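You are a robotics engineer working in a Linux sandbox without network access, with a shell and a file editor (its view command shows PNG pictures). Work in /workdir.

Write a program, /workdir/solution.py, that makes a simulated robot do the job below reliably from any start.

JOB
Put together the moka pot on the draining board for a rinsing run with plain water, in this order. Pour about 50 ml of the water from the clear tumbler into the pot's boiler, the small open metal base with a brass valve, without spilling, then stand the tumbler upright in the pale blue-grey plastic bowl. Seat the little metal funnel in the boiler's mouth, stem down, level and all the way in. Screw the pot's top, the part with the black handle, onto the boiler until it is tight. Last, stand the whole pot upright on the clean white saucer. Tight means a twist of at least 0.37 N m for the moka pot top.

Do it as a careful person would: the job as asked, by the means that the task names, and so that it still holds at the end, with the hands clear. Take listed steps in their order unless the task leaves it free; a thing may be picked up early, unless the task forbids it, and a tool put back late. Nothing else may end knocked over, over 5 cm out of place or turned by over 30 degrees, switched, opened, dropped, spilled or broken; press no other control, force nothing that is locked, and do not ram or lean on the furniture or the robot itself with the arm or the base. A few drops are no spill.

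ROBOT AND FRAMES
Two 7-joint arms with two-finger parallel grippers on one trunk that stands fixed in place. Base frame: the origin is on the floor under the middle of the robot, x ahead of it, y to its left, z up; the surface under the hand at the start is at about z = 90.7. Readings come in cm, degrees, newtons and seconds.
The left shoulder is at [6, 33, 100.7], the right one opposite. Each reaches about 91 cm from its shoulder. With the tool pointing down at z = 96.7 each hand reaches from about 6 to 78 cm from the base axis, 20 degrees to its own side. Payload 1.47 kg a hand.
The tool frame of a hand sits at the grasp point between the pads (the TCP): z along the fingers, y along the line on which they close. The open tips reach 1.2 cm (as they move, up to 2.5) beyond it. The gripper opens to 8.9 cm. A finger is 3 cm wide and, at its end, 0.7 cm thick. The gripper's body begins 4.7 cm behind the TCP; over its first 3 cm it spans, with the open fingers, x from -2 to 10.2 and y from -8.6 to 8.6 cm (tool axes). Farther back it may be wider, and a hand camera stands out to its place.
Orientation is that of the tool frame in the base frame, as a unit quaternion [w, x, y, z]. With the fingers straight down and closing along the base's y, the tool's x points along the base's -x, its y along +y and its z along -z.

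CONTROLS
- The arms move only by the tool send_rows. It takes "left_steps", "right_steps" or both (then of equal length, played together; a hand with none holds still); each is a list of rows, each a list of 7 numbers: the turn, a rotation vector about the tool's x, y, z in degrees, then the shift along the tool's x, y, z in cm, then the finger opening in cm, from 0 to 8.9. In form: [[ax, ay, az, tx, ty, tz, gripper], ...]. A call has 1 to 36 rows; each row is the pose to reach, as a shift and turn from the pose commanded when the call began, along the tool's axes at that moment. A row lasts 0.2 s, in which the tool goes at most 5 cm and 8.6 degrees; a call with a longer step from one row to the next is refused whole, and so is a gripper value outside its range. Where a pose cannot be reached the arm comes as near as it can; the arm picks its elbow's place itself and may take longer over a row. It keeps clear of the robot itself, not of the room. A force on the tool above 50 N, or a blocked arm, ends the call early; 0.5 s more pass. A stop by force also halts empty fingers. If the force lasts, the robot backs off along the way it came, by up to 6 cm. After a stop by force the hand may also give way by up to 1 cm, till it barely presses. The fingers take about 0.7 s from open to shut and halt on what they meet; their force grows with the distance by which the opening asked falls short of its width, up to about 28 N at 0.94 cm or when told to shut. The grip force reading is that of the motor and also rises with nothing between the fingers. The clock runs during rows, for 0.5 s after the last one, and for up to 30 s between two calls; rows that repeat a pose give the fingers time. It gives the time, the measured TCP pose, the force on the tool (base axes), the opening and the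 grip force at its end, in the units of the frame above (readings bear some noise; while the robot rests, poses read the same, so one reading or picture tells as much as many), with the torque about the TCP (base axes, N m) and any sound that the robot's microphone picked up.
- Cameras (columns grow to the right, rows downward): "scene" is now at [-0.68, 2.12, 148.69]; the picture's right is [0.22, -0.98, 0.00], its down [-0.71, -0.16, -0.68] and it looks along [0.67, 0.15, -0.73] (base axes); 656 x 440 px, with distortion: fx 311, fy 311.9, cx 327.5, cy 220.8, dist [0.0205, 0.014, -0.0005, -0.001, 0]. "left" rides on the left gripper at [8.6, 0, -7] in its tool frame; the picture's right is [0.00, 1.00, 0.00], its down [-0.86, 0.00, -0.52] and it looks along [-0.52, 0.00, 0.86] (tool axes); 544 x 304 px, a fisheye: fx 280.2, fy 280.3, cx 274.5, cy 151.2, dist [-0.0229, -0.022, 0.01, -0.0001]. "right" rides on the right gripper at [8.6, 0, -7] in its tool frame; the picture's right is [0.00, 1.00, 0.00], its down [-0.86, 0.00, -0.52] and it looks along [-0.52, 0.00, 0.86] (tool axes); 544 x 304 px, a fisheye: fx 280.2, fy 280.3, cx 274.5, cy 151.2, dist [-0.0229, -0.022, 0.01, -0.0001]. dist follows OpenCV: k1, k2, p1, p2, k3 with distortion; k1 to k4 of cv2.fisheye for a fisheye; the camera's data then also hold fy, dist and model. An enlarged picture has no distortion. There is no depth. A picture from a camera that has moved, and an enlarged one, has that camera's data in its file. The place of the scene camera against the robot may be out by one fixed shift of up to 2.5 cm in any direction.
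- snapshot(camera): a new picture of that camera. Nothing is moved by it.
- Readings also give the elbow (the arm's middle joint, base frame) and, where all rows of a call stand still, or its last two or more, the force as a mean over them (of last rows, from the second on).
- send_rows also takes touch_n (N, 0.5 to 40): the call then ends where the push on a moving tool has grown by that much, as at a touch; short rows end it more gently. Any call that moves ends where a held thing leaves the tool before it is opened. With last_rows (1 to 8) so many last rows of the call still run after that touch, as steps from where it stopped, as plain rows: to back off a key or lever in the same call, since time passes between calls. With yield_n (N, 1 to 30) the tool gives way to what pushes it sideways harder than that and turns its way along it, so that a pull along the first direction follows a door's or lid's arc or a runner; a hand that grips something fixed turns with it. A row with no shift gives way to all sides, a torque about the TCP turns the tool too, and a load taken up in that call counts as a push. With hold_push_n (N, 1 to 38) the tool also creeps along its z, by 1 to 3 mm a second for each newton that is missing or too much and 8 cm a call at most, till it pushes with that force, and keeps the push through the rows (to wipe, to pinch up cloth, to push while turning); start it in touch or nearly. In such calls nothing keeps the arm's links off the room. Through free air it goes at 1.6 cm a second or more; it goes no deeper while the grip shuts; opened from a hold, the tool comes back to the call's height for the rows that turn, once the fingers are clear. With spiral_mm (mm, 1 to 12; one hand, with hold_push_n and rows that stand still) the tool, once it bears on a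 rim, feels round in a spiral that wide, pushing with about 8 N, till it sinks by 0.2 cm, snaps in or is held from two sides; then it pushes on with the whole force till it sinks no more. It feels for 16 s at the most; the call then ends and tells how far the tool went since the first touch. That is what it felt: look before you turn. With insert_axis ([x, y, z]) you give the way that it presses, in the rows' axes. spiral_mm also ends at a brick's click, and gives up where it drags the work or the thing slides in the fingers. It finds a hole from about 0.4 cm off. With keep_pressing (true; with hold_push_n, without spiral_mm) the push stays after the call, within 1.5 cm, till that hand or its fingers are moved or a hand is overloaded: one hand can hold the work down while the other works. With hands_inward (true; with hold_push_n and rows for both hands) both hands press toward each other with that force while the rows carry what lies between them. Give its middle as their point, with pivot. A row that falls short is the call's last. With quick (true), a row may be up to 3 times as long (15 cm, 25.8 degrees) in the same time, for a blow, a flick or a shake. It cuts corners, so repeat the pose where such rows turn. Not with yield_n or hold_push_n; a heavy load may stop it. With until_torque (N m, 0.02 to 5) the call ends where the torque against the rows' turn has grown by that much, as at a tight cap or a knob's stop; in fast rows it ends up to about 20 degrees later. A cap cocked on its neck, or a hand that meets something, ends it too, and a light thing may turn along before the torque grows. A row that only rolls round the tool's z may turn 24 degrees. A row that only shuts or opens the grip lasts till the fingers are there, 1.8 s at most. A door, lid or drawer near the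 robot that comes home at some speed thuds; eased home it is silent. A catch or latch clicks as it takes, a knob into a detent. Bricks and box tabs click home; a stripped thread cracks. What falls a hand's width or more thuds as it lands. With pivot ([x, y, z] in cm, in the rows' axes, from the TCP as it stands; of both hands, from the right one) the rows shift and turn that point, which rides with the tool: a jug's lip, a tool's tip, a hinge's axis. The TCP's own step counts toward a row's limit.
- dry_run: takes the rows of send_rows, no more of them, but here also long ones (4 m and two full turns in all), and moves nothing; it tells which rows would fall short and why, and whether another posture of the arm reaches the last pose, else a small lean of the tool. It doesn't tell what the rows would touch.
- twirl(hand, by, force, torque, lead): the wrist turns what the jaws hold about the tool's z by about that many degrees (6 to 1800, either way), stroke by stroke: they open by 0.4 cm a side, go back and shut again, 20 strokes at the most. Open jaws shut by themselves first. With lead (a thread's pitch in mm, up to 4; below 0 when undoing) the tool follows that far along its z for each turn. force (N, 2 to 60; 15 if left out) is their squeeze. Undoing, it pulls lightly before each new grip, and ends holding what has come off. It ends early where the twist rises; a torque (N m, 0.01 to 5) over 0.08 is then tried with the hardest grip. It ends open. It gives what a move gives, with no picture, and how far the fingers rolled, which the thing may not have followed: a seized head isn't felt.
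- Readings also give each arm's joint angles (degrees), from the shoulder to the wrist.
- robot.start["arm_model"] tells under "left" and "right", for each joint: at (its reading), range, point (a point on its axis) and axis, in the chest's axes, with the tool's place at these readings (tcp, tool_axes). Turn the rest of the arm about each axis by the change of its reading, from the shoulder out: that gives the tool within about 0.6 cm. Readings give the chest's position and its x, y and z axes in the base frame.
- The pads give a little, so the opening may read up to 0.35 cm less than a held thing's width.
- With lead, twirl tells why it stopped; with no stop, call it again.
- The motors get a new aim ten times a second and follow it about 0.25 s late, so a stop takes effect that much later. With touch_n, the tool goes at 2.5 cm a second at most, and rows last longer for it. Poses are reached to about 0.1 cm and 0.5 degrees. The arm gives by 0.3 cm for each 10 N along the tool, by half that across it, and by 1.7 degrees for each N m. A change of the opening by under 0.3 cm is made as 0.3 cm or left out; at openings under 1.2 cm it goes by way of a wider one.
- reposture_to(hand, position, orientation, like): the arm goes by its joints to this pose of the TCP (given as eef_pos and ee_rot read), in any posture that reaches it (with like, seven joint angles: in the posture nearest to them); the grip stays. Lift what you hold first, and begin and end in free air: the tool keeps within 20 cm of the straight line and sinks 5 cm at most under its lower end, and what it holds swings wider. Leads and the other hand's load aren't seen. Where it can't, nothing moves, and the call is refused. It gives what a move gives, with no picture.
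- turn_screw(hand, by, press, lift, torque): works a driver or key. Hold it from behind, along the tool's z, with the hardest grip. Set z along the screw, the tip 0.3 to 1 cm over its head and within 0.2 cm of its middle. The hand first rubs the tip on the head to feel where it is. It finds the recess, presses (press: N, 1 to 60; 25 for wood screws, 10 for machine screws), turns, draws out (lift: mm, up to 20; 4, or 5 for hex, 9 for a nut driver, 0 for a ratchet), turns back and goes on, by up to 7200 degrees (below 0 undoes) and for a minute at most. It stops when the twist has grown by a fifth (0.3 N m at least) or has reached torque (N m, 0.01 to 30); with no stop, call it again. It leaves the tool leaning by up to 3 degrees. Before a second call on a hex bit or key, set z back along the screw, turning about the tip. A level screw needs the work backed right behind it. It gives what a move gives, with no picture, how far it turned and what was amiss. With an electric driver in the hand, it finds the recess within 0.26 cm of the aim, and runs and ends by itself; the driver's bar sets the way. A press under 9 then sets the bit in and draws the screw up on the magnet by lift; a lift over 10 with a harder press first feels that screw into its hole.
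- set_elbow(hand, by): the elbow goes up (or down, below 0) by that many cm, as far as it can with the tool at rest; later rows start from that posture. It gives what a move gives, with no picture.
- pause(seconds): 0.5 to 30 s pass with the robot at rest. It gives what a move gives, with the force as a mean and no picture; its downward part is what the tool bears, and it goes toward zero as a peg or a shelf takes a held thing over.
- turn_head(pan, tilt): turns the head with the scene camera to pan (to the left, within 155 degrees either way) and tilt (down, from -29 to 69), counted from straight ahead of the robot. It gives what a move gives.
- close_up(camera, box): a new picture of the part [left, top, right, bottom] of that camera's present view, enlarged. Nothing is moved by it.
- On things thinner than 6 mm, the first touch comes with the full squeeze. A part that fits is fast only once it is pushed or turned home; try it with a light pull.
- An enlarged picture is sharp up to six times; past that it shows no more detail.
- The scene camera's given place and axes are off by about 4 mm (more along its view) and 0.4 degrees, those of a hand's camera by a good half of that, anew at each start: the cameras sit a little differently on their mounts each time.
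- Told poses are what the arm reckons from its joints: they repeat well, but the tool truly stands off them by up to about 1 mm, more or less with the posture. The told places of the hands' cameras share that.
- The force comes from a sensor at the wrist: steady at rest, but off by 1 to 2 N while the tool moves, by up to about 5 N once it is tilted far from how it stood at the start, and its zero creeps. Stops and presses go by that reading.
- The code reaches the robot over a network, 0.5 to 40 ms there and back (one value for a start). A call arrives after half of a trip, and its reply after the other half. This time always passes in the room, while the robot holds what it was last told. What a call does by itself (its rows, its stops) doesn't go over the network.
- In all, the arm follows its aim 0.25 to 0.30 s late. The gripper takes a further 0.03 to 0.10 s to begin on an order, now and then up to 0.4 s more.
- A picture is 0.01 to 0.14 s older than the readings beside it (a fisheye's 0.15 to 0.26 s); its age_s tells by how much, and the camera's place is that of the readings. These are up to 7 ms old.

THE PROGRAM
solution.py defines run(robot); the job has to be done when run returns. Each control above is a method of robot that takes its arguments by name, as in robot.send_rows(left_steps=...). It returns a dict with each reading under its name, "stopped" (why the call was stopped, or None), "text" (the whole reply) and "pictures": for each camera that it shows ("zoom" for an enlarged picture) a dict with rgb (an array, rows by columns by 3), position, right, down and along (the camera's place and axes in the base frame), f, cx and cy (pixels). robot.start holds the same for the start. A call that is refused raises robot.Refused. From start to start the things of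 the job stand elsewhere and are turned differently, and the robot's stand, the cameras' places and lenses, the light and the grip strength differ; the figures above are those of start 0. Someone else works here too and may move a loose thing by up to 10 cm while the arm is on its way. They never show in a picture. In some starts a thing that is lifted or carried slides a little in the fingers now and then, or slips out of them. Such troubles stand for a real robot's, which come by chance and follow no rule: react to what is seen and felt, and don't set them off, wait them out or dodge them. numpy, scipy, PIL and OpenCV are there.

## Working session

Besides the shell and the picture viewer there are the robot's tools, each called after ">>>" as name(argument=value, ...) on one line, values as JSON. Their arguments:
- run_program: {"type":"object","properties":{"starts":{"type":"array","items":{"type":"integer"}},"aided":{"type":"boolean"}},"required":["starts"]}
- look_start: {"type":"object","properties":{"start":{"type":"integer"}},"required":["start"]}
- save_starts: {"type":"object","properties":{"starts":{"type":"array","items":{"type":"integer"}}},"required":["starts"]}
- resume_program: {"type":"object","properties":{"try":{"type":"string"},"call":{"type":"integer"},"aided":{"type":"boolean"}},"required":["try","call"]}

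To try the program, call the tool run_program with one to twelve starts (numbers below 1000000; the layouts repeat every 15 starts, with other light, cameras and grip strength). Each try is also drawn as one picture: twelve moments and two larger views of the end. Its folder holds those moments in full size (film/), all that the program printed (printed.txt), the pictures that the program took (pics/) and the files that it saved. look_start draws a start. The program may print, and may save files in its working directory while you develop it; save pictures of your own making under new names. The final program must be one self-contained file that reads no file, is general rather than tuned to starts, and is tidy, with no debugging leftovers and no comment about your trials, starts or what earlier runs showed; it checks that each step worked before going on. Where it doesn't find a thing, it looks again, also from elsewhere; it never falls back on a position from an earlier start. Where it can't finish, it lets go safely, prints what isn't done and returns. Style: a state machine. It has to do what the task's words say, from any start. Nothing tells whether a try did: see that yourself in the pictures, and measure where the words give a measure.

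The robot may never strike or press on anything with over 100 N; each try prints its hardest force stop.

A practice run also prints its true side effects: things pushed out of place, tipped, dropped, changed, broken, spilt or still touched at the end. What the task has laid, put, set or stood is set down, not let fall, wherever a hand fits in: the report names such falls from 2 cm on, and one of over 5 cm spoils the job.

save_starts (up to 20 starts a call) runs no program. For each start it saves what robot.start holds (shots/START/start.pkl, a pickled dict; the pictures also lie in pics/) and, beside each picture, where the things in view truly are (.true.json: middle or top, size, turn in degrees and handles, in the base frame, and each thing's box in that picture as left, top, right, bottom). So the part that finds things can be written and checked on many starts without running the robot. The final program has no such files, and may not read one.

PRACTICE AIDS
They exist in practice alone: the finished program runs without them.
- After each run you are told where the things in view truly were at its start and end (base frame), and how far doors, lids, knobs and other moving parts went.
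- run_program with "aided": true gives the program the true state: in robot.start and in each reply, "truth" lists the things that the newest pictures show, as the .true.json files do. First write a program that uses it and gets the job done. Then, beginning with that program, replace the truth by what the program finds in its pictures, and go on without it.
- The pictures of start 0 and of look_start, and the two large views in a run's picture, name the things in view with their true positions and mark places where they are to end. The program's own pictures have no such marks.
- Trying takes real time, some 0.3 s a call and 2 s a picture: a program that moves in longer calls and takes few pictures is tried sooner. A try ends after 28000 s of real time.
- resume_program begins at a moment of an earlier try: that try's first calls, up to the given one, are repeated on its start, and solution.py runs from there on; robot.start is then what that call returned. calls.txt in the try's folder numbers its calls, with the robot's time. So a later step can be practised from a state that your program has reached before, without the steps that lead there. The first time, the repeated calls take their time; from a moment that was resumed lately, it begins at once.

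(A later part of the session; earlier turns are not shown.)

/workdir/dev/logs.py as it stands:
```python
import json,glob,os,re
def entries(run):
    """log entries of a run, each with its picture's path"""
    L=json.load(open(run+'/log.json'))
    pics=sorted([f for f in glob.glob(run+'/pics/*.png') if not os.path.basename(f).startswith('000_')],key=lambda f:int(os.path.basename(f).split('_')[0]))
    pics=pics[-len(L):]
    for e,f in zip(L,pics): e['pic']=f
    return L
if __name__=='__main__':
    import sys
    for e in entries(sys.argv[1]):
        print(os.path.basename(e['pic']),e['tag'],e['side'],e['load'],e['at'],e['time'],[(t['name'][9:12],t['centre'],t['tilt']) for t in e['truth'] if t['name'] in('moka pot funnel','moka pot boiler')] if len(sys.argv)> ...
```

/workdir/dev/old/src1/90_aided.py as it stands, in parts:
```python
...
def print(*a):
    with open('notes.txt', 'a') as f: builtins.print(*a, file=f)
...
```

```bash
cd /workdir/dev; grep "^survey funnel\|^survey top" ../runs/036_start44/notes.txt | tr '\n' ';' | cut -c1-600; cat > /tmp/v3.py <<'E'
exec(open('/workdir/dev/vt.py').read())
ims=[]
for run,tag,k in (('036_start18','measure funnel',1),('036_start18','confirm funnel',1),('036_start20','confirm funnel',2),('036_start20','measure top',1),('036_start27','measure top',2),('036_start27','confirm top',1),('036_start44','survey',8+1),('036_start44','survey',8+5)):
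    E=[e for e in entries('/workdir/runs/'+run) if e['tag']==tag and (tag=='survey' or e['kind']=='snapshot')]
    e=E[min(k,len(E)-1)]; print(run,tag,e['pic'][-14:],[(t['centre'],t['tilt']) for t in e['truth'] or [] if t['name'] in ('moka pot top','moka pot funnel')])
    ims.append(np.array(Image.open(e['pic']).convert('RGB')))
Image.fromarray(np.vstack([np.hstack(ims[i:i+2]) for i in range(0,8,2)])).save('/tmp/o.png')
E
python3 /tmp/v3.py
```

```text
survey top 0.78 [60.82 -6.44];survey funnel 0.98 [52.70 10.92];survey top 0.76 [60.96 -6.72];survey funnel 0.46 [39.96 -6.44];survey top 0.80 [60.82 -6.72];survey funnel 0.37 [47.66 42.00];survey top 0.76 [60.96 -6.72];survey funnel 0.43 [52.14 40.60];survey top 0.77 [60.82 -6.72];survey funnel 0.55 [54.52 43.54];survey top 0.82 [60.82 -6.72];survey funnel 0.52 [47.66 42.00];survey top 0.76 [60.96 -6.72];survey funnel 0.55 [43.04 37.80];survey top 0.78 [60.96 -6.72];survey funnel 0.56 [54.94 43.82];
036_start18 measure funnel /158_right.png [([51.3, -15.7, 92.2], 63), ([56.0, -0.3, 94.0], 0)]
036_start18 confirm funnel /118_right.png [([51.3, -15.7, 92.2], 63), ([56.0, -0.3, 94.0], 0)]
036_start20 confirm funnel /158_right.png [([46.6, -11.6, 92.2], 62), ([58.2, -3.2, 94.1], 0)]
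036_start20 measure top /302_right.png [([47.9, -11.9, 93.2], 0), ([57.4, 6.3, 95.2], 81)]
036_start27 measure top /287_right.png [([44.4, 19.3, 93.0], 0), ([42.5, -3.0, 95.3], 80)]
036_start27 confirm top /294_right.png [([44.4, 19.3, 93.0], 0), ([42.5, -3.0, 95.3], 80)]
036_start44 survey s/105_left.png [([41.0, -5.1, 93.1], 180)]
036_start44 survey /115_right.png [([41.0, -5.1, 93.1], 180), ([61.0, -7.9, 94.0], 0)]
```

View /tmp/o.png

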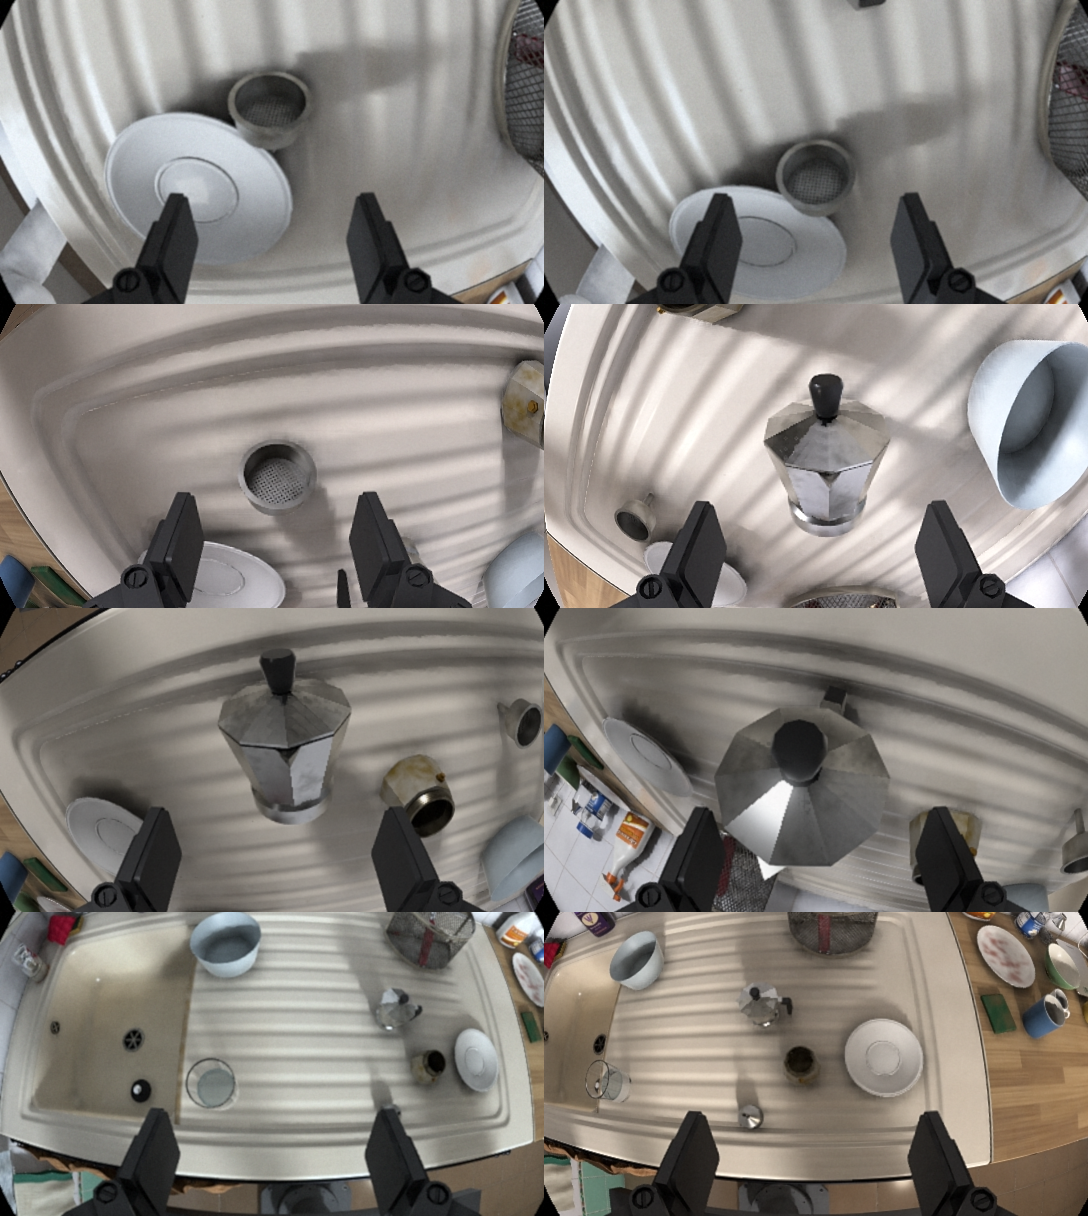

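```bash
cd /workdir/dev; ls -la . src; wc -l src/*; cat mk.sh rs.sh sm.sh nt.sh
```

```text
.:
total 128
drwxr-xr-x 5 agent agent 4096 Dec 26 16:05 .
drwxr-xr-x 7 agent agent 4096 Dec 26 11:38 ..
-rw-r--r-- 1 agent agent 6197 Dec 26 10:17 base.py
-rw-r--r-- 1 agent agent  750 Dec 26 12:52 cj.py
-rw-r--r-- 1 agent agent 1443 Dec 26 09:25 e1.py
-rw-r--r-- 1 agent agent 1497 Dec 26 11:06 e10.py
-rw-r--r-- 1 agent agent 1507 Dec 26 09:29 e2.py
-rw-r--r-- 1 agent agent 2796 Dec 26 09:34 e3.py
-rw-r--r-- 1 agent agent  688 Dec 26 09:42 e4.py
-rw-r--r-- 1 agent agent 3043 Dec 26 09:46 e5.py
-rw-r--r-- 1 agent agent 2075 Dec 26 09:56 e6.py
-rw-r--r-- 1 agent agent 2922 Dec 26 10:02 e7.py
-rw-r--r-- 1 agent agent 1121 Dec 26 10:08 e8.py
-rw-r--r-- 1 agent agent 1721 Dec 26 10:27 e9.py
-rw-r--r-- 1 agent agent  345 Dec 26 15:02 ed.py
-rw-r--r-- 1 agent agent  817 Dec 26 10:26 lay.py
-rw-r--r-- 1 agent agent  680 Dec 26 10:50 logs.py
-rwxr-xr-x 1 agent agent  254 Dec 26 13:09 mk.sh
-rw-r--r-- 1 agent agent  641 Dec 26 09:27 mont.py
-rwxr-xr-x 1 agent agent  342 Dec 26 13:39 nt.sh
drwxr-xr-x 4 agent agent 4096 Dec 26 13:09 old
-rw-r--r-- 1 agent agent  956 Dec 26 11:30 plan.py
-rw-r--r-- 1 agent agent  877 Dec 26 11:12 r1.py
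-rw-r--r-- 1 agent agent  508 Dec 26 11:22 r2.py
-rw-r--r-- 1 agent agent  420 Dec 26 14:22 rs.sh
-rw-r--r-- 1 agent agent  397 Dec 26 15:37 sm.sh
drwxr-xr-x 2 agent agent 4096 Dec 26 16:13 src
drwxr-xr-x 2 agent agent 4096 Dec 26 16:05 src_v6
-rw-r--r-- 1 agent agent  819 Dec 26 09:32 u.py
-rw-r--r-- 1 agent agent  443 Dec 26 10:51 unwrap.py
-rw-r--r-- 1 agent agent 1658 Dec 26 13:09 vt.py

src:
total 132
drwxr-xr-x 2 agent agent  4096 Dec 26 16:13 .
drwxr-xr-x 5 agent agent  4096 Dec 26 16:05 ..
-rw-r--r-- 1 agent agent 15958 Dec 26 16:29 10_motion.py
-rw-r--r-- 1 agent agent 18974 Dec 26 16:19 20_vision.py
-rw-r--r-- 1 agent agent  2125 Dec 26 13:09 30_water.py
-rw-r--r-- 1 agent agent 10586 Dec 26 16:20 35_eyes.py
-rw-r--r-- 1 agent agent 14657 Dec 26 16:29 40_hands.py
-rw-r--r-- 1 agent agent 20851 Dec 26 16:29 50_job.py
-rw-r--r-- 1 agent agent  5945 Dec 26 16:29 90_aided.py
-rw-r--r-- 1 agent agent    80 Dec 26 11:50 95_run.py
-rw-r--r-- 1 agent agent  1658 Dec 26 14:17 x1.py
-rw-r--r-- 1 agent agent   804 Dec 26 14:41 x2.py
-rw-r--r-- 1 agent agent  1749 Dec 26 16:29 x3.py
-rw-r--r-- 1 agent agent   238 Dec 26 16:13 x4.py
-rw-r--r-- 1 agent agent  1652 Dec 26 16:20 xr.py
  398 src/10_motion.py
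  350 src/20_vision.py
   53 src/30_water.py
  190 src/35_eyes.py
  314 src/40_hands.py
  448 src/50_job.py
   87 src/90_aided.py
    6 src/95_run.py
   36 src/x1.py
   19 src/x2.py
   42 src/x3.py
    7 src/x4.py
    9 src/xr.py
 1959 total
#!/bin/bash
cd /workdir/dev/src; cat 10_motion.py 20_vision.py 30_water.py 35_eyes.py 40_hands.py 50_job.py 90_aided.py ${1:-95_run.py} > /workdir/solution.py; cd /workdir; python3 -c "import solution"; python3 -m pyflakes solution.py 2>/dev/null | head
#!/bin/bash
# rs.sh run call [runfile]: builds a solution that resumes at the state kept at that call
cd /workdir/dev; python3 - <<P
import pickle,base64
S=pickle.load(open('/workdir/runs/$1/states.pkl','rb'))
body=open('src/$3').read() if '$3' else 'def run(robot):\n    job, state = resumed(robot, BLOB)\n    job.run(state)\n'
open('src/xr.py','w').write('\nBLOB=%r\n'%base64.b64encode(S[$2])+body)
P
bash mk.sh xr.py
#!/bin/bash
for r in /workdir/runs/$1_*; do echo "--- ${r##*start} pokes $(grep -c '  poke' $r/notes.txt) $(grep -h '^funnel down\|^flange\|^lower' $r/notes.txt | cut -c1-32 | tr '\n' ' ') $(grep -h TWIST $r/notes.txt | awk '{print $NF}')"; grep -h "TROUBLE\|POUR\|SHIFT\|MOVED\|   !" $r/notes.txt | sed 's/the commanded pose.*//; s/send_rows stopped//' | cut -c1-130 | uniq | head -${2:-8}; done
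#!/bin/bash
# compact notes: nt.sh run
grep -v "^survey\|^level" $1/notes.txt | awk '/^spot/{s=$0; next} /^fit/{f=$0; next} /^outline/{o=$0; next} /^MEASURE/{split(s,a," "); split(f,b," "); print $0, "s",a[3],"q",b[3],"dz",b[6]; f=""; next} /^NOT THERE/{print $0, s, o; next} {print}' | sed 's/ None / /; s/expected/exp/' | cut -c1-${2:-170}
```

```bash
cd /workdir/dev; cat src/10_motion.py
```

```text
import copy
import math
from contextlib import suppress
from dataclasses import dataclass, field, replace

import cv2
import numpy as np
from scipy.optimize import brentq, least_squares
from scipy.spatial.transform import Rotation

UP = np.array([0.0, 0.0, 1.0])
WIDE = 8.9

# Radius and height of each thing. The base is the boiler with the funnel in it, the pot is the base with the top on.
SIZE = {'tumbler': (3.96, 9.2), 'bowl': (7.4, 7.6), 'saucer': (7.5, 2.0), 'boiler': (3.7, 5.5),
        'funnel': (2.35, 5.1), 'base': (3.7, 5.7), 'top': (4.0, 10.25), 'pot': (4.0, 14.8)}

# How high a thing's foot is over that of what it sits in or on.
TUMBLER_SEAT, FUNNEL_SEAT, TOP_SEAT, POT_SEAT = 0.3, 0.6, 4.55, 0.7


class Trouble(Exception):
    """A step did not work out; the state machine decides how to go on."""


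class Lost(Trouble):
    """A thing is not to be seen where it was."""


# ---------------------------------------------------------------- geometry

def heading(degrees):
    return np.array([math.cos(math.radians(degrees)), math.sin(math.radians(degrees)), 0.0])


def bearing(vector):
    return math.degrees(math.atan2(vector[1], vector[0]))


def wrap(degrees):
    return (degrees + 180.0) % 360.0 - 180.0


def spin(vector_degrees):
    return Rotation.from_rotvec(np.radians(vector_degrees)).as_matrix()


def swing(start, end):
    """The shortest turn from one direction to another, as a rotation vector in degrees."""
    axis = np.cross(start, end)
    length = np.linalg.norm(axis)
    return axis * math.degrees(math.atan2(length, start @ end)) / max(length, 1e-9)


def apart(a, b):
    return math.hypot(a[0] - b[0], a[1] - b[1])


def best(options):
    """The option with the highest merit out of (merit, option) pairs, or None."""
    return max(options, key=lambda pair: pair[0])[1] if options else None


def on_board(place):
    """The point of the draining board under a place; the board falls slightly toward the sink on the left."""
    return np.array([place[0], place[1], 90.57 - 0.0075 * place[1]])


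FLIP = np.diag([1.0, -1.0, -1.0])


@dataclass(frozen=True)
class Pose:
    """A tool pose: its x heads to psi, its fingers lean that way by pitch and to the left by side."""
    at: np.ndarray
    psi: float
    pitch: float = 0.0
    side: float = 0.0

    @classmethod
    def of(cls, at, axes, near):
        _, _, z, w = Rotation.from_matrix(axes @ FLIP).as_quat()
        psi = near + wrap(math.degrees(2 * math.atan2(z, w)) - near)
        side, back, _ = Rotation.from_matrix(spin(-psi * UP) @ axes @ FLIP).as_rotvec(degrees=True)
        return cls(np.array(at, float), psi, -back, side)

    @property
    def axes(self):
        return spin(self.psi * UP) @ spin([self.side, -self.pitch, 0.0]) @ FLIP

    def shifted(self, by):
        return replace(self, at=self.at + by)

    def raised_to(self, z):
        return self.shifted(max(0.0, z - self.at[2]) * UP)

    def placing(self, point, where):
        """The pose of this attitude that brings a point of the tool frame to a place."""
        return replace(self, at=where - self.axes @ point)

    def toward(self, other, share):
        return Pose(*(a + (b - a) * share for a, b in zip(vars(self).values(), vars(other).values())))


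def steps(start, goals, stride, turn=7.5, eased=False):
    """Poses from start through the goals, at most stride cm and turn degrees apart."""
    poses = []
    for goal in goals:
        angle = math.hypot(goal.psi - start.psi, goal.pitch - start.pitch, goal.side - start.side)
        count = max(np.linalg.norm(goal.at - start.at) / stride, angle / turn)
        count = max(1, math.ceil(count * (math.pi / 2 if eased else 1)))
        shares = np.arange(1, count + 1) / count
        if eased:
            shares = (1 - np.cos(math.pi * shares)) / 2
        poses += [start.toward(goal, share) for share in shares]
        start = goal
    return poses


@dataclass
class Thing:
    """Where a thing is: the middle of its foot, its own upward axis and, for the pot's top, its handle's heading."""
    name: str
    foot: np.ndarray
    handle: float = None
    axis: np.ndarray = field(default_factory=UP.copy)

    @property
    def lies(self):
        return self.axis[2] < 0.9

    @property
    def axes(self):
        return spin(swing(UP, self.axis)) @ spin((self.handle or 0.0) * UP)

    def columns(self):
        """Upright cylinders (x, y, radius, top z) that hold the thing."""
        radius, height = SIZE[self.name]
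        if self.lies:
            return [(*middle[:2], radius, middle[2] + radius)
                    for middle in self.foot + np.outer([0.3 * height, 0.8 * height], self.axis)]
        columns = [(*self.foot[:2], radius, self.foot[2] + height)]
        if self.handle is not None:
            columns.append((*(self.foot + 5.2 * heading(self.handle))[:2], 1.2, self.foot[2] + height - 2.9))
        return columns


@dataclass
class Load:
    """A held thing: its foot and upward axis in the tool frame, and its handle's heading from the hand's."""
    name: str
    foot: np.ndarray
    axis: np.ndarray
    width: float
    handle: float = None

    @classmethod
    def of(cls, thing, pose, width):
        """The load that a thing becomes when the fingers shut on it in this pose."""
        foot = pose.axes.T @ (thing.foot - pose.at) * [1, 0, 1]
        handle = None if thing.handle is None else wrap(thing.handle - pose.psi)
        return cls(thing.name, foot, pose.axes.T @ thing.axis, width, handle)

    @property
    def middle(self):
        return self.foot + SIZE[self.name][1] / 2 * self.axis

    @property
    def aslant(self):
        """Whether the hand has to lean far for the thing to be upright."""
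        return self.axis[0] > 0.65

    def standing(self, foot, psi):
        """The hand's pose in which the thing stands upright at foot."""
        side, back, _ = swing(FLIP @ self.axis, UP)
        return Pose(foot, psi, -back, side).placing(self.foot, foot)

    def carried(self, pose):
        """Where the thing is with the hand in this pose."""
        return Thing(self.name, pose.at + pose.axes @ self.foot, None if self.handle is None else pose.psi + self.handle)

    def balls(self):
        radius, height = SIZE[self.name]
        radius += 2.3 * (self.name in ('top', 'pot'))
        across = np.cross(self.axis, [0.0, 1.0, 0.0])
        ring = [radius * (math.cos(a) * across + math.sin(a) * np.cross(self.axis, across))
                for a in np.linspace(0, 2 * math.pi, 12, endpoint=False)]
        return [(*(self.foot + self.axis * h + r), 0.0) for h in (0, height / 2, height) for r in ring]


def hand_balls(opening):
    """Balls (x, y, z, radius) in the tool frame that hold the hand, its camera and the wrist."""
    balls = [(0.35, 0, -7.1, 2.5), (0, 0, -15, 5.0), (0, 0, -20, 5.0), (-4.2, 0, -9.0, 1.9),
             (-4.2, 0, -10.8, 1.9), (9.05, 0, -8, 2.3), (5.5, 0, -11, 1.8), (-7.6, 0, -24.7, 5.2)]
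    for side in (-1, 1):
        finger = side * (opening / 2 + 0.35)
        balls += [(x, finger, z, 0.6) for x in (-1.0, 1.0) for z in (-0.6, 1.3)]
        balls += [(0, side * (opening / 2 + 1.2), -3, 1.5), (0, side * (opening / 4 + 4.6), -6, 1.6),
                  (0.35, side * 3, -7.1, 2.5), (0, side * 2, -10.5, 3.3), (-5.4, side * 5.4, -24.7, 5.2)]
    return balls


def swept(poses, balls):
    """The middles and radii of balls that ride on the tool through these poses."""
    balls = np.array(balls, float)
    return np.concatenate([pose.at + balls[:, :3] @ pose.axes.T for pose in poses]), np.tile(balls[:, 3], len(poses))


def intrusion(poses, balls):
    """How far the balls get into the back of the board, where a basket and other washing-up stand on the right."""
    middles, radii = swept(poses, balls)
    x, y, z = middles.T
    return max(0.0, (x + radii - np.where((y - radii < 4.0) & (z - radii < 106.5), 64.5, 74.0)).max())


def clearance(poses, balls, things):
    """The least gap between the balls and the things."""
    columns = np.array([column for thing in things for column in thing.columns()])
    if not len(columns):
        return 99.0
    middles, radii = swept(poses, balls)
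    beside = np.linalg.norm(middles[:, None, :2] - columns[:, :2], axis=-1) - columns[:, 2]
    above = middles[:, None, 2] - columns[:, 3]
    gap = np.hypot(np.maximum(beside, 0), np.maximum(above, 0)) + np.minimum(np.maximum(beside, above), 0)
    return float((gap - radii[:, None]).min())


# ---------------------------------------------------------------- arms

class Link:
    """Passes calls to the robot and keeps its newest readings."""

    def __init__(self, robot):
        self.robot = robot
        self.readings = robot.start

    def __call__(self, control, **arguments):
        try:
            reply = getattr(self.robot, control)(**arguments)
        except self.robot.Refused as refusal:
            raise Trouble(f'{control} was refused: {refusal}') from refusal
        if 'left_eef_pos' in reply:
            self.readings = reply
        return reply


class Arm:
    WRIST_BACK, WRIST_OFF = 24.7, 7.6
    LONGEST, SHORTEST = 64.0, 22.0
    ROLL = 162.0

    def __init__(self, link, side):
        self.link, self.side = link, side
        self.sign = 1 if side == 'left' else -1
        start = link.readings
        self.shoulder = (np.array(start['chest position'])
                         + np.array(start['arm_model'][side]['point'][0]) @ np.array(start['chest axes']))
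        self.asked = WIDE
        self.load = self.as_taken = None

    def reading(self, name):
        return self.link.readings[f'{self.side}_{name}']

    @property
    def pose(self):
        at, (w, x, y, z) = self.reading('eef_pos'), self.reading('ee_rot')
        near = self.outward(at) + self.sign * self.reading('joint angles')[6]
        return Pose.of(at, Rotation.from_quat([x, y, z, w]).as_matrix(), near)

    def outward(self, at):
        return bearing(np.asarray(at) - self.shoulder)

    def balls(self, opening=None):
        return hand_balls(opening or self.reading('opening')) + (self.load.balls() if self.load else [])

    def stretch(self, pose):
        """How far the wrist has to be from the shoulder."""
        along = pose.axes[:, 2]
        way = pose.at - self.WRIST_BACK * along - self.shoulder
        axial = way @ along
        return math.hypot(axial, np.linalg.norm(way - axial * along) - self.WRIST_OFF)

    def reaches(self, *poses):
        return all(self.SHORTEST <= self.stretch(pose) <= self.LONGEST
                   and abs(pose.psi - self.outward(pose.at)) <= self.ROLL + 1 for pose in poses)

    def leaned(self, pose):
        """The pose, leaning outward as far as it must to come within reach."""
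        axis = np.cross(heading(self.outward(pose.at)), UP)

        def lean(degrees):
            return Pose.of(pose.at, spin(degrees * axis) @ pose.axes, pose.psi)

        if self.stretch(pose) <= self.LONGEST:
            return pose
        if self.stretch(lean(35)) > self.LONGEST:
            return lean(35)
        return lean(brentq(lambda degrees: self.stretch(lean(degrees)) - self.LONGEST, 0, 35, xtol=0.01))

    def rows(self, poses):
        start = self.pose
        back = start.axes.T
        return [[*Rotation.from_matrix(back @ pose.axes).as_rotvec(degrees=True).tolist(),
                 *(back @ (pose.at - start.at)).tolist(), self.asked] for pose in poses]

    def send(self, rows, **options):
        """Plays rows; returns why they were stopped, or None."""
        reply = self.link('send_rows', **{self.side + '_steps': rows}, **options)
        if self.has_lost_load():
            raise Trouble(f'the {self.load.name} slipped out of the fingers')
        if 'hand out of reach' in reply['text']:
            raise Trouble(f'the {self.side} arm fell short')
        return reply['stopped']

    def can_follow(self, poses):
        return 'fall short' not in self.link('dry_run', **{self.side + '_steps': self.rows(poses)})['text']

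    def raise_elbow(self):
        """Keeps the elbow high, where the forearm is clear of the counter and the wrist has its full range."""
        if self.reading('elbow')[2] < 123.0:
            self.link('set_elbow', hand=self.side, by=30.0)

    def has_lost_load(self):
        return self.load is not None and self.reading('opening') < max(self.load.width - 1.5, self.asked + 0.15)

    def follow(self, poses, **options):
        for first in range(0, len(poses), 36):
            stopped = self.send(self.rows(poses[first:first + 36]), **options)
            if stopped:
                return stopped
        return None

    def route(self, goals, stride, eased=False):
        """Steps through the goals that lean where they must and keep within a row's limits."""
        start = self.pose
        turn = 5.0 if eased else 7.5
        return steps(start, [self.leaned(pose) for pose in steps(start, goals, stride, turn, eased)], 4.8, 8.3)

    def move(self, *goals, stride=4.0, eased=False):
        """Goes through free air to the last goal and makes sure that it has arrived."""
        goal = self.leaned(goals[-1])
        stopped = self.follow(self.route(goals, stride, eased))
        for _ in range(2):
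            now = self.pose
            off = np.linalg.norm(now.at - goal.at)
            if stopped or off > 3:
                break
            if off < 0.08 and math.hypot(now.psi - goal.psi, now.pitch - goal.pitch, now.side - goal.side) < 0.45:
                return
            stopped = self.follow(steps(now, [goal], 1.0))
        if stopped or np.linalg.norm(self.pose.at - goal.at) > 0.5:
            raise Trouble(f'the {self.side} hand did not get where it was going ({stopped or "out of reach"})')

    def roll_to(self, psi, turn=20.0):
        """Turns the hand, which points down, about its own axis."""
        by = self.pose.psi - psi
        stopped = self.send([[0, 0, float(roll), 0, 0, 0, self.asked]
                             for roll in np.linspace(0, by, math.ceil(abs(by) / turn) + 2)[1:]])
        if stopped:
            raise Trouble(f'the {self.side} hand could not turn ({stopped})')

    def screw(self, degrees, **options):
        """Turns the load about its own axis, clockwise as seen from above."""
        load = self.load
        turns = np.linspace(0, degrees, max(2, math.ceil(degrees / 8.3)) + 1)[1:, None] * -load.axis
        return self.send([[*turn.tolist(), *(load.foot - spin(turn) @ load.foot).tolist(), self.asked]
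                          for turn in turns], **options)

    def feel(self, goal, stride, touch):
        """Goes toward the goal till it touches something; returns how far short it stayed."""
        stopped = self.follow(self.route([goal], stride), touch_n=touch)
        return float(np.linalg.norm(self.pose.at - goal.at)) if stopped else 0.0

    def wiggle(self, push, radius):
        """Rubs round in a widening spiral while it pushes lightly, so that a close fit can slip home."""
        pose = self.pose
        self.follow([pose.shifted(radius * k / 36 * heading(40.0 * k)) for k in range(1, 37)], hold_push_n=push)

    def grip(self, opening):
        """Sets the fingers and returns the opening that they came to."""
        self.asked = float(opening)
        self.send([[0, 0, 0, 0, 0, 0, self.asked]] * 3)
        return self.reading('opening')

    def force(self, seconds=0.5):
        """The mean force on the tool, at rest."""
        return np.array(self.link('pause', seconds=seconds)[f'{self.side}_mean force'], float)

    def borne(self):
        return -self.force(1.0)[2]

    def take_up(self, thing):
        """Notes a thing that stands between the fingers as held."""
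        self.load = self.as_taken = Load.of(thing, self.pose, self.reading('opening'))

    def slide(self):
        """How far the load has moved in the fingers since it was taken."""
        return float(np.linalg.norm(self.load.middle - self.as_taken.middle))
```

```bash
cd /workdir/dev; cat src/20_vision.py
```

```text
# ---------------------------------------------------------------- pictures

class Picture:
    """A picture of a hand's camera, plain (a fisheye) or enlarged, with that camera's place put right by shift."""

    def __init__(self, data, shift=np.zeros(3)):
        u, _, vt = np.linalg.svd(np.array([data['right'], data['down'], data['along']], float))
        self.axes, self.eye = u @ vt, np.array(data['position'], float) + shift
        self.focal = np.array([data['f'], data.get('fy') or data['f']])
        self.middle = np.array([data['cx'], data['cy']])
        self.bend = data['dist'] if data.get('model') == 'fisheye' else None
        self.rgb = cv2.GaussianBlur(np.asarray(data['rgb'], np.float32), (0, 0), 1.0 if self.bend is None else 0.6) + 8.0

    def pixels(self, points):
        seen = (points - self.eye) @ self.axes.T
        if self.bend is None:
            return self.middle + self.focal * seen[..., :2] / np.maximum(seen[..., 2:], 1e-6)
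        off_axis = np.linalg.norm(seen[..., :2], axis=-1, keepdims=True) + 1e-9
        angle = np.arctan2(off_axis, seen[..., 2:])
        bent = angle * np.polyval([*self.bend[::-1], 1.0], np.minimum(angle, 1.2) ** 2)
        return self.middle + self.focal * seen[..., :2] * bent / off_axis

    def in_frame(self, origin, axes):
        """The same picture with its camera's place told in another frame."""
        picture = copy.copy(self)
        picture.eye, picture.axes = (self.eye - origin) @ axes, self.axes @ axes
        return picture

    def slopes(self, blur):
        """The way in which it gets brighter at each pixel, with a length that nears 1 at a clear edge."""
        light = cv2.GaussianBlur(brightness(self.rgb), (0, 0), blur)
        slopes = np.nan_to_num(np.stack(np.gradient(light)[::-1], axis=-1)) * blur
        return slopes / np.sqrt((slopes ** 2).sum(-1, keepdims=True) + 0.025 ** 2)

    def hide(self, corners):
        """Blanks the part of the picture that a convex body covers."""
        hull = cv2.convexHull(np.clip(self.pixels(corners), -5000, 5000).astype(np.int32))
        cv2.fillConvexPoly(self.rgb, hull, (math.nan,) * 3)

    def colours(self, points, blur=0.0):
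        """The colours at an array of points with two index axes, blurred over so many cm; nan outside the picture."""
        rgb = self.rgb
        if blur:
            distance = np.linalg.norm(points.mean(axis=(0, 1)) - self.eye)
            rgb = cv2.GaussianBlur(rgb, (0, 0), max(0.3, blur * self.focal[0] / distance))
        return cv2.remap(rgb, self.pixels(points).astype(np.float32), None, cv2.INTER_LINEAR,
                         borderValue=(math.nan,) * 3)


def plan(pictures, corner, cell, shape, z):
    """The level plane at height z as seen from straight above: rows go along x, columns along y."""
    points = np.full((*shape, 3), z, np.float32)
    points[..., :2] = corner + cell * np.indices(shape).transpose(1, 2, 0)
    rgb = pictures[0].colours(points, 0.4 * cell)
    for picture in pictures[1:]:
        rgb = np.where(np.isnan(rgb), picture.colours(points, 0.4 * cell), rgb)
    return rgb


def brightness(rgb):
    return np.log(rgb.mean(axis=-1))


def blueness(rgb):
    return np.log(rgb[..., 2] / rgb[..., 0])


@dataclass(frozen=True)
class Ring:
    """A level ring of a thing and what shows there.

    Edges: 'rise' and 'fall' get brighter or darker outward, 'edge' does either.
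    Tones, against the board: 'dark', 'blue', 'cool' (a little blue) and 'warm'.
    facing bounds the cosine between a point's outward direction and the way to the camera.
    """
    shows: str
    radius: float
    height: float
    weight: float = 1.0
    facing: tuple = (-1.0, 1.0)
    corners: int = 0
    turn: float = 0.0

    def points(self, count):
        """Points round the ring over the thing's foot, and the outward normal at each."""
        angles = (np.arange(count) + 0.5) * 2 * math.pi / count
        across, radii = angles, np.full(count, self.radius)
        if self.corners:
            sector = 2 * math.pi / self.corners
            across = (angles // sector + 0.5) * sector
            radii = radii * math.cos(sector / 2) / np.cos(angles - across)
        angles, across = angles + math.radians(self.turn), across + math.radians(self.turn)
        points = np.column_stack([radii * np.cos(angles), radii * np.sin(angles), np.full(count, self.height)])
        return points, np.column_stack([np.cos(across), np.sin(across), np.zeros(count)])


# What gives each thing away in a wide search.
SIGNS = {
    'tumbler': [Ring('fall', 3.66, 9.2), Ring('rise', 4.03, 9.2)],
    'bowl': [Ring('edge', 7.4, 7.55), Ring('blue', 6.6, 7.55), Ring('blue', 3.5, 7.55, 0.5)],
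    'boiler': [Ring('rise', 2.48, 5.5), Ring('dark', 1.7, 5.5), Ring('edge', 3.4, 0.2), Ring('warm', 2.9, 2.5)],
    'funnel': [Ring('rise', 2.3, 5.1, 0.5), Ring('edge', 2.3, 5.1, 0.5), Ring('rise', 1.9, 5.1),
               Ring('dark', 1.5, 5.1, 0.5)],
    'top': [Ring('edge', 3.56, 7.0), Ring('rise', 0.95, 10.0, 0.7), Ring('dark', 0.5, 10.0, 0.7)],
    'saucer': [Ring('edge', 7.5, 1.95), Ring('edge', 3.3, 1.0, 0.5), Ring('cool', 5.5, 1.95, 0.7)],
}

# The sharp edges by which each thing is measured.
OUTLINE = {
    'tumbler': [Ring('rise', 3.96, 9.15, facing=(-1.0, 0.3)), Ring('fall', 3.73, 9.2, facing=(0.3, 1.0))],
    'bowl': [Ring('edge', 7.3, 7.55)],
    'boiler': [Ring('rise', 2.44, 5.5), Ring('edge', 2.215, 5.5, 0.6)],
    'funnel': [Ring('edge', 2.29, 5.1), Ring('edge', 1.95, 5.1)],
    'top': [Ring('edge', 3.7, 7.05, corners=10)],
    'saucer': [Ring('edge', 7.5, 1.95)],
    'base': [Ring('fall', 2.29, 5.65), Ring('edge', 1.95, 5.65)],
}

# The edges that show of a thing between the fingers, from the grip down.
HELD = {
    'tumbler': [*OUTLINE['tumbler'], Ring('rise', 3.96, 9.05, facing=(0.5, 1.0))],
    'boiler': OUTLINE['boiler'], 'base': OUTLINE['base'],
    'funnel': [Ring('rise', 1.967, 4.92), Ring('edge', 2.313, 4.92), Ring('edge', 2.07, 3.05, facing=(0.3, 1.0))],
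    'top': [Ring('edge', 3.62, 6.88, facing=(0.7, 1.0), corners=10), Ring('edge', 2.79, 1.31, facing=(0.0, 1.0)),
            Ring('edge', 2.49, 1.31, facing=(0.4, 1.0), corners=10), Ring('edge', 2.76, -0.05, facing=(0.3, 1.0))],
}
SIGNS['base'] = SIGNS['boiler']
SIGNS['pot'], OUTLINE['pot'], HELD['pot'] = ([replace(ring, height=ring.height + TOP_SEAT) for ring in rings['top']]
                                             for rings in (SIGNS, OUTLINE, HELD))

# Points (radius, height) on the top's handle.
HANDLE = ((4.6, 7.0), (5.0, 7.0), (5.4, 6.2), (5.7, 4.5))


def likeness(pictures, rings, low, high, z, cell):
    """How well the rings show for each place of the foot on a grid from low to high (0 to 1)."""
    size = np.ceil((np.asarray(high) - low) / cell).astype(int) + 1
    border = math.ceil(max(ring.radius for ring in rings) / cell) + 1
    total = np.zeros(size, np.float32)
    for ring in rings:
        rgb = plan(pictures, np.asarray(low) - border * cell, cell, tuple(size + 2 * border), z + ring.height)
        light, blue = brightness(rgb), blueness(rgb)
        if np.isnan(light).all():
            continue
        if ring.shows in ('rise', 'fall', 'edge'):
            slopes = np.array(np.gradient(cv2.GaussianBlur(light, (0, 0), 0.7))) * 3.0
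            if ring.shows == 'edge':
                tints = np.array(np.gradient(cv2.GaussianBlur(blue, (0, 0), 1.0))) * 4.0
                slopes = np.where((tints ** 2).sum(0) > (slopes ** 2).sum(0), tints, slopes)
            slopes = np.nan_to_num(slopes / np.sqrt((slopes ** 2).sum(0) + 0.07 ** 2))
            if ring.shows == 'edge':
                slopes = np.array([slopes[0] ** 2 - slopes[1] ** 2, 2 * slopes[0] * slopes[1]])
        else:
            darker, bluer = np.nanmedian(light) - light, blue - np.nanmedian(blue)
            tone = {'dark': (darker - 0.3) / 0.5, 'blue': (bluer - 0.08) / 0.1, 'warm': (-bluer - 0.02) / 0.1,
                    'cool': np.minimum(bluer / 0.05, (0.2 - bluer) / 0.05)}[ring.shows]
            tone = np.nan_to_num(np.clip(tone, 0, 1))
        points, normals = ring.points(40)
        for (i, j), (x, y, _) in zip(np.round(points[:, :2] / cell).astype(int) + border, normals):
            window = np.s_[..., i:i + size[0], j:j + size[1]]
            if ring.shows in ('rise', 'fall', 'edge'):
                a, b = {'rise': (x, y), 'fall': (-x, -y), 'edge': (x * x - y * y, 2 * x * y)}[ring.shows]
                total += ring.weight * (a * slopes[0][window] + b * slopes[1][window])
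            else:
                total += ring.weight * tone[window]
    return total / (40 * sum(ring.weight for ring in rings))


def peak(scores, low, cell):
    """The best score of a likeness map and its place."""
    return float(scores.max()), low + cell * np.array(np.unravel_index(scores.argmax(), scores.shape))


def visible(rings, count, eye):
    """The rings' points that show from the eye (in the thing's frame), their normals and the signs of their edges."""
    parts = []
    for ring in rings:
        points, normals = ring.points(count)
        cosines = normals[:, :2] @ eye[:2] / np.linalg.norm(eye[:2])
        used = (ring.facing[0] - 1e-6 <= cosines) & (cosines <= ring.facing[1] + 1e-6)
        parts.append((points[used], normals[used], np.full(used.sum(), {'rise': 1, 'fall': -1, 'edge': 0}[ring.shows])))
    return (np.concatenate(part) for part in zip(*parts))


def agreement(picture, slopes, points, tangents, signs):
    """How well an edge with each tangent and sign shows at each point (-1 to 1)."""
    pixels = picture.pixels(points)
    along = picture.pixels(points + 0.01 * tangents) - pixels
    along /= np.linalg.norm(along, axis=-1, keepdims=True) + 1e-9
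    seen = cv2.remap(slopes, pixels.astype(np.float32), None, cv2.INTER_LINEAR)
    across = seen[..., 1] * along[..., 0] - seen[..., 0] * along[..., 1]
    return np.where(signs == 0, across, signs * abs(across)) * across - (seen * along).sum(-1) ** 2


def search(picture, rings, foot, axes, spread):
    """Tries placements all round a rough one, ever closer round the best; spread is as for trace."""
    pivot, spread = rings[0].height * UP, np.asarray(spread)
    points, normals, signs = visible(rings, 48, (picture.eye - foot) @ axes)
    random, kept = np.random.default_rng(0), np.zeros((1, 6))
    for blur, step in ((4.0, 1.0), (3.0, 0.4), (2.0, 0.2), (1.5, 0.1)):
        trials = np.vstack([kept, random.choice(kept, 3000) + step * random.normal(size=(3000, 6))])
        turned = (spin(trials[:, 3:] * spread[3:]) @ axes).transpose(0, 2, 1)
        feet = foot + axes @ pivot + trials[:, :3] * spread[:3] - pivot @ turned
        scores = agreement(picture, picture.slopes(blur), feet[:, None] + points @ turned,
                           np.cross(UP, normals) @ turned, signs).mean(1) - 0.01 * (trials ** 2).sum(1)
        kept = trials[np.argsort(-scores)[:40]]
    return feet[scores.argmax()], turned[scores.argmax()].T


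def trace(picture, rings, foot, axes, spread, reach=0.12):
    """Fits the rings to the edges near them.

    spread is how far x, y, z (cm) and the turns about them (degrees) may be off.
    Returns the foot, the axes and the share of the outline that lies on edges.
    """
    pivot, spread = rings[0].height * UP, np.asarray(spread, float)
    points, normals, signs = visible(rings, 120, (picture.eye - foot) @ axes)
    points, signs = points - pivot, signs[:, None]

    def placed(change):
        turned = spin(change[3:] * spread[3:]) @ axes
        return foot + axes @ pivot + change[:3] * spread[:3], turned

    change = np.zeros(6)
    for window in (reach, 0.75 * reach, 0.5 * reach, 0.5 * reach):
        middle, turned = placed(change)
        at, out = middle + points @ turned.T, normals @ turned.T
        offsets = np.linspace(-window, window, 17)
        line = at[:, None] + offsets[:, None] * out[:, None]
        inner, outer = (picture.colours(line + side * 0.03 * out[:, None]) for side in (-1, 1))
        step = np.nan_to_num(outer - inner)
        strength = np.where(signs == 0, np.sqrt((step ** 2).mean(-1)), signs * step.mean(-1))
        index, strongest = np.arange(len(at)), strength[:, 1:-1].argmax(1) + 1
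        before, crest, after = (strength[index, strongest + k] for k in (-1, 0, 1))
        contrast = crest / np.nan_to_num((inner + outer).mean(-1)[index, strongest] / 2, nan=1e3)
        weights = np.clip((contrast - 0.015) / 0.05, 0, 1) * (crest > before) * (crest > after)
        fraction = 0.5 * (before - after) / np.minimum(before - 2 * crest + after, -1e-6) * (weights > 0)
        edges = picture.pixels(at + (offsets[strongest] + fraction * (offsets[1] - offsets[0]))[:, None] * out)
        along = picture.pixels(at + 0.01 * np.cross(turned[:, 2], out)) - picture.pixels(at)
        across = along[:, ::-1] * [1, -1] / np.linalg.norm(along, axis=1, keepdims=True)
        tolerance = 0.15 * reach * np.linalg.norm(along, axis=1).mean() / 0.01

        def misses(trial):
            middle, turned = placed(trial)
            return ((picture.pixels(middle + points @ turned.T) - edges) * across).sum(1) / tolerance

        change = least_squares(lambda trial: np.concatenate([weights * misses(trial), 0.5 * trial]),
                               change, loss='cauchy').x
    middle, turned = placed(change)
    return middle - turned @ pivot, turned, float(np.mean((weights > 0.2) * (np.abs(misses(change)) < 1.5)))


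def narrow_down(picture, rings, foot, axes, spread, leeway):
    """Searches finely round a rough place, nearer and farther by the share leeway too, and fits the rings there."""
    cell = 0.025 + rings[0].radius / 200
    ray = foot + rings[0].height * UP - picture.eye
    turned = [replace(ring, turn=bearing(axes[:, 0])) for ring in rings]
    found = []
    for share in np.arange(-leeway, leeway + 0.001, 0.015):
        x, y, z = foot + share * ray
        low = np.array([x, y]) - 0.7
        score, place = peak(likeness([picture], turned, low, low + 1.4, z, cell), low, cell)
        found.append((score, np.array([*place, z])))
    return trace(picture, rings, best(found), axes, spread, 2.5 * cell)


def handle_heading(pictures, foot, name):
    """The way in which the black handle of the top or of the whole pot points; None for other things."""
    if name not in ('top', 'pot'):
        return None
    foot, headings = foot + (name == 'pot') * TOP_SEAT * UP, np.arange(0, 360, 3)
    points = np.array([[foot + radius * heading(angle) + height * UP for angle in headings]
                       for radius, height in HANDLE])
    light = np.array([brightness(picture.colours(points)) for picture in pictures])
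    beside = np.fmin(np.roll(light, 5, axis=-1), np.roll(light, -5, axis=-1))
    darker = np.nan_to_num(beside - light).sum(axis=(0, 1))
    return wrap(float(headings[sum(np.roll(darker, k) * (3 - abs(k)) for k in range(-2, 3)).argmax()]))


@dataclass(frozen=True)
class Rest:
    """How a thing lies on its side (its tilt and the height of its foot), and what shows of it from above.

    rings are its edges, sides its straight outlines (radius and height at both ends), dark is a dark patch.
    """
    tilt: float
    height: float
    rings: list
    sides: list
    dark: Ring

    def edges(self):
        """Points on its edges with their tangents and signs; its own x points down."""
        points, normals, signs = visible(self.rings, 14, -heading(0))
        parts = [(points, np.cross(UP, normals), signs)]
        for low, high in np.reshape(self.sides, (-1, 2, 2)):
            count = max(2, round(np.linalg.norm(high - low) / 0.7))
            for way in (-1, 1):
                line = np.linspace([0, way * low[0], low[1]], [0, way * high[0], high[1]], count)
                parts.append((line, np.gradient(line, axis=0), np.zeros(count)))
        return (np.concatenate(part) for part in zip(*parts))

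    def placed(self, trials):
        """The feet and the transposed axes for rows of x, y (of a point in its body) and the heading of its upper end."""
        turned = (spin(trials[:, 2:] * UP) @ spin([0.0, self.tilt, 0.0])).transpose(0, 2, 1)
        return on_board((trials[:, :2] - 4.0 * turned[:, 2, :2]).T).T + self.height * UP, turned


UPPER = (0.1, 1.0)
RESTS = {
    'funnel': Rest(62.0, 0.31, [Ring('rise', 1.96, 5.1), Ring('edge', 2.29, 5.1), Ring('edge', 2.04, 3.05, facing=UPPER)],
                   [(0.3, 0.2, 0.3, 1.6), (2.04, 3.1, 2.04, 4.6)], Ring('dark', 0.9, 5.1)),
    'top': Rest(84.0, 2.75, [Ring('edge', *size, facing=UPPER) for size in ((3.6, 7.0), (2.76, 0.0), (2.78, 1.3))],
                [(2.76, 0.1, 2.76, 1.2), (2.55, 1.8, 3.55, 6.7), (3.2, 7.15, 1.0, 8.1), (0.55, 8.7, 0.95, 10.0)],
                Ring('dark', 0.3, 9.5)),
}


def find_lying(pictures, name, low, high):
    """The likeliest way in which a thing lies on its side between two corners of the board, and its score."""
    rest, random = RESTS[name], np.random.default_rng(0)
    points, tangents, signs = rest.edges()
    around = Ring('dark', 0.5 * SIZE[name][1] + 2.0, 0.0).points(10)[0][:, ::-1] + 0.6 * SIZE[name][1] * UP
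    patch, weights = np.vstack([rest.dark.points(5)[0], around]), np.repeat([0.06, -0.05], [5, 10])
    lights = [brightness(picture.rgb) for picture in pictures]
    darks = [np.nan_to_num(np.clip((np.nanmedian(light) - light - 0.3) / 0.5, 0, 1)) for light in lights]
    trials = random.uniform([*low, -180], [*high, 180], (int(6000 + 50 * np.prod(high - low)), 3))
    for blur in (0.33, 0.22, 0.13, 0.07, 0.04):
        scores = np.zeros(len(trials))
        for picture, dark in zip(pictures, darks):
            slopes = picture.slopes(max(1.0, blur * picture.focal[0] / (picture.eye - on_board(low))[2]))
            for part in np.array_split(np.arange(len(trials)), math.ceil(len(trials) / 10000)):
                feet, turned = rest.placed(trials[part])
                pixels = picture.pixels(feet[:, None] + patch @ turned).astype(np.float32)
                scores[part] += cv2.remap(dark, pixels, None, cv2.INTER_LINEAR) @ weights
                scores[part] += 0.7 * agreement(picture, slopes, feet[:, None] + points @ turned,
                                                tangents @ turned, signs).mean(1)
        kept = trials[np.argsort(-scores)[:400]]
        trials = np.repeat(kept, 12, axis=0) + blur * random.normal(size=(4800, 3)) * [0.7, 0.7, 15.0]
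    (foot,), (turned,) = rest.placed(kept[:1])
    thing = Thing(name, foot, None, turned[2])
    if name == 'top':
        rolls = np.array([-162, -126, -90, -54, 54, 90, 126, 162])
        handles = foot + np.array([[radius * heading(roll) + height * UP for radius, height in HANDLE]
                                   for roll in rolls]) @ turned
        light = sum(np.nan_to_num(brightness(picture.colours(handles)), nan=5.0).sum(1) for picture in pictures)
        thing.handle = wrap(kept[0, 2] + rolls[light.argmin()])
    return scores.max() / len(pictures), thing
```

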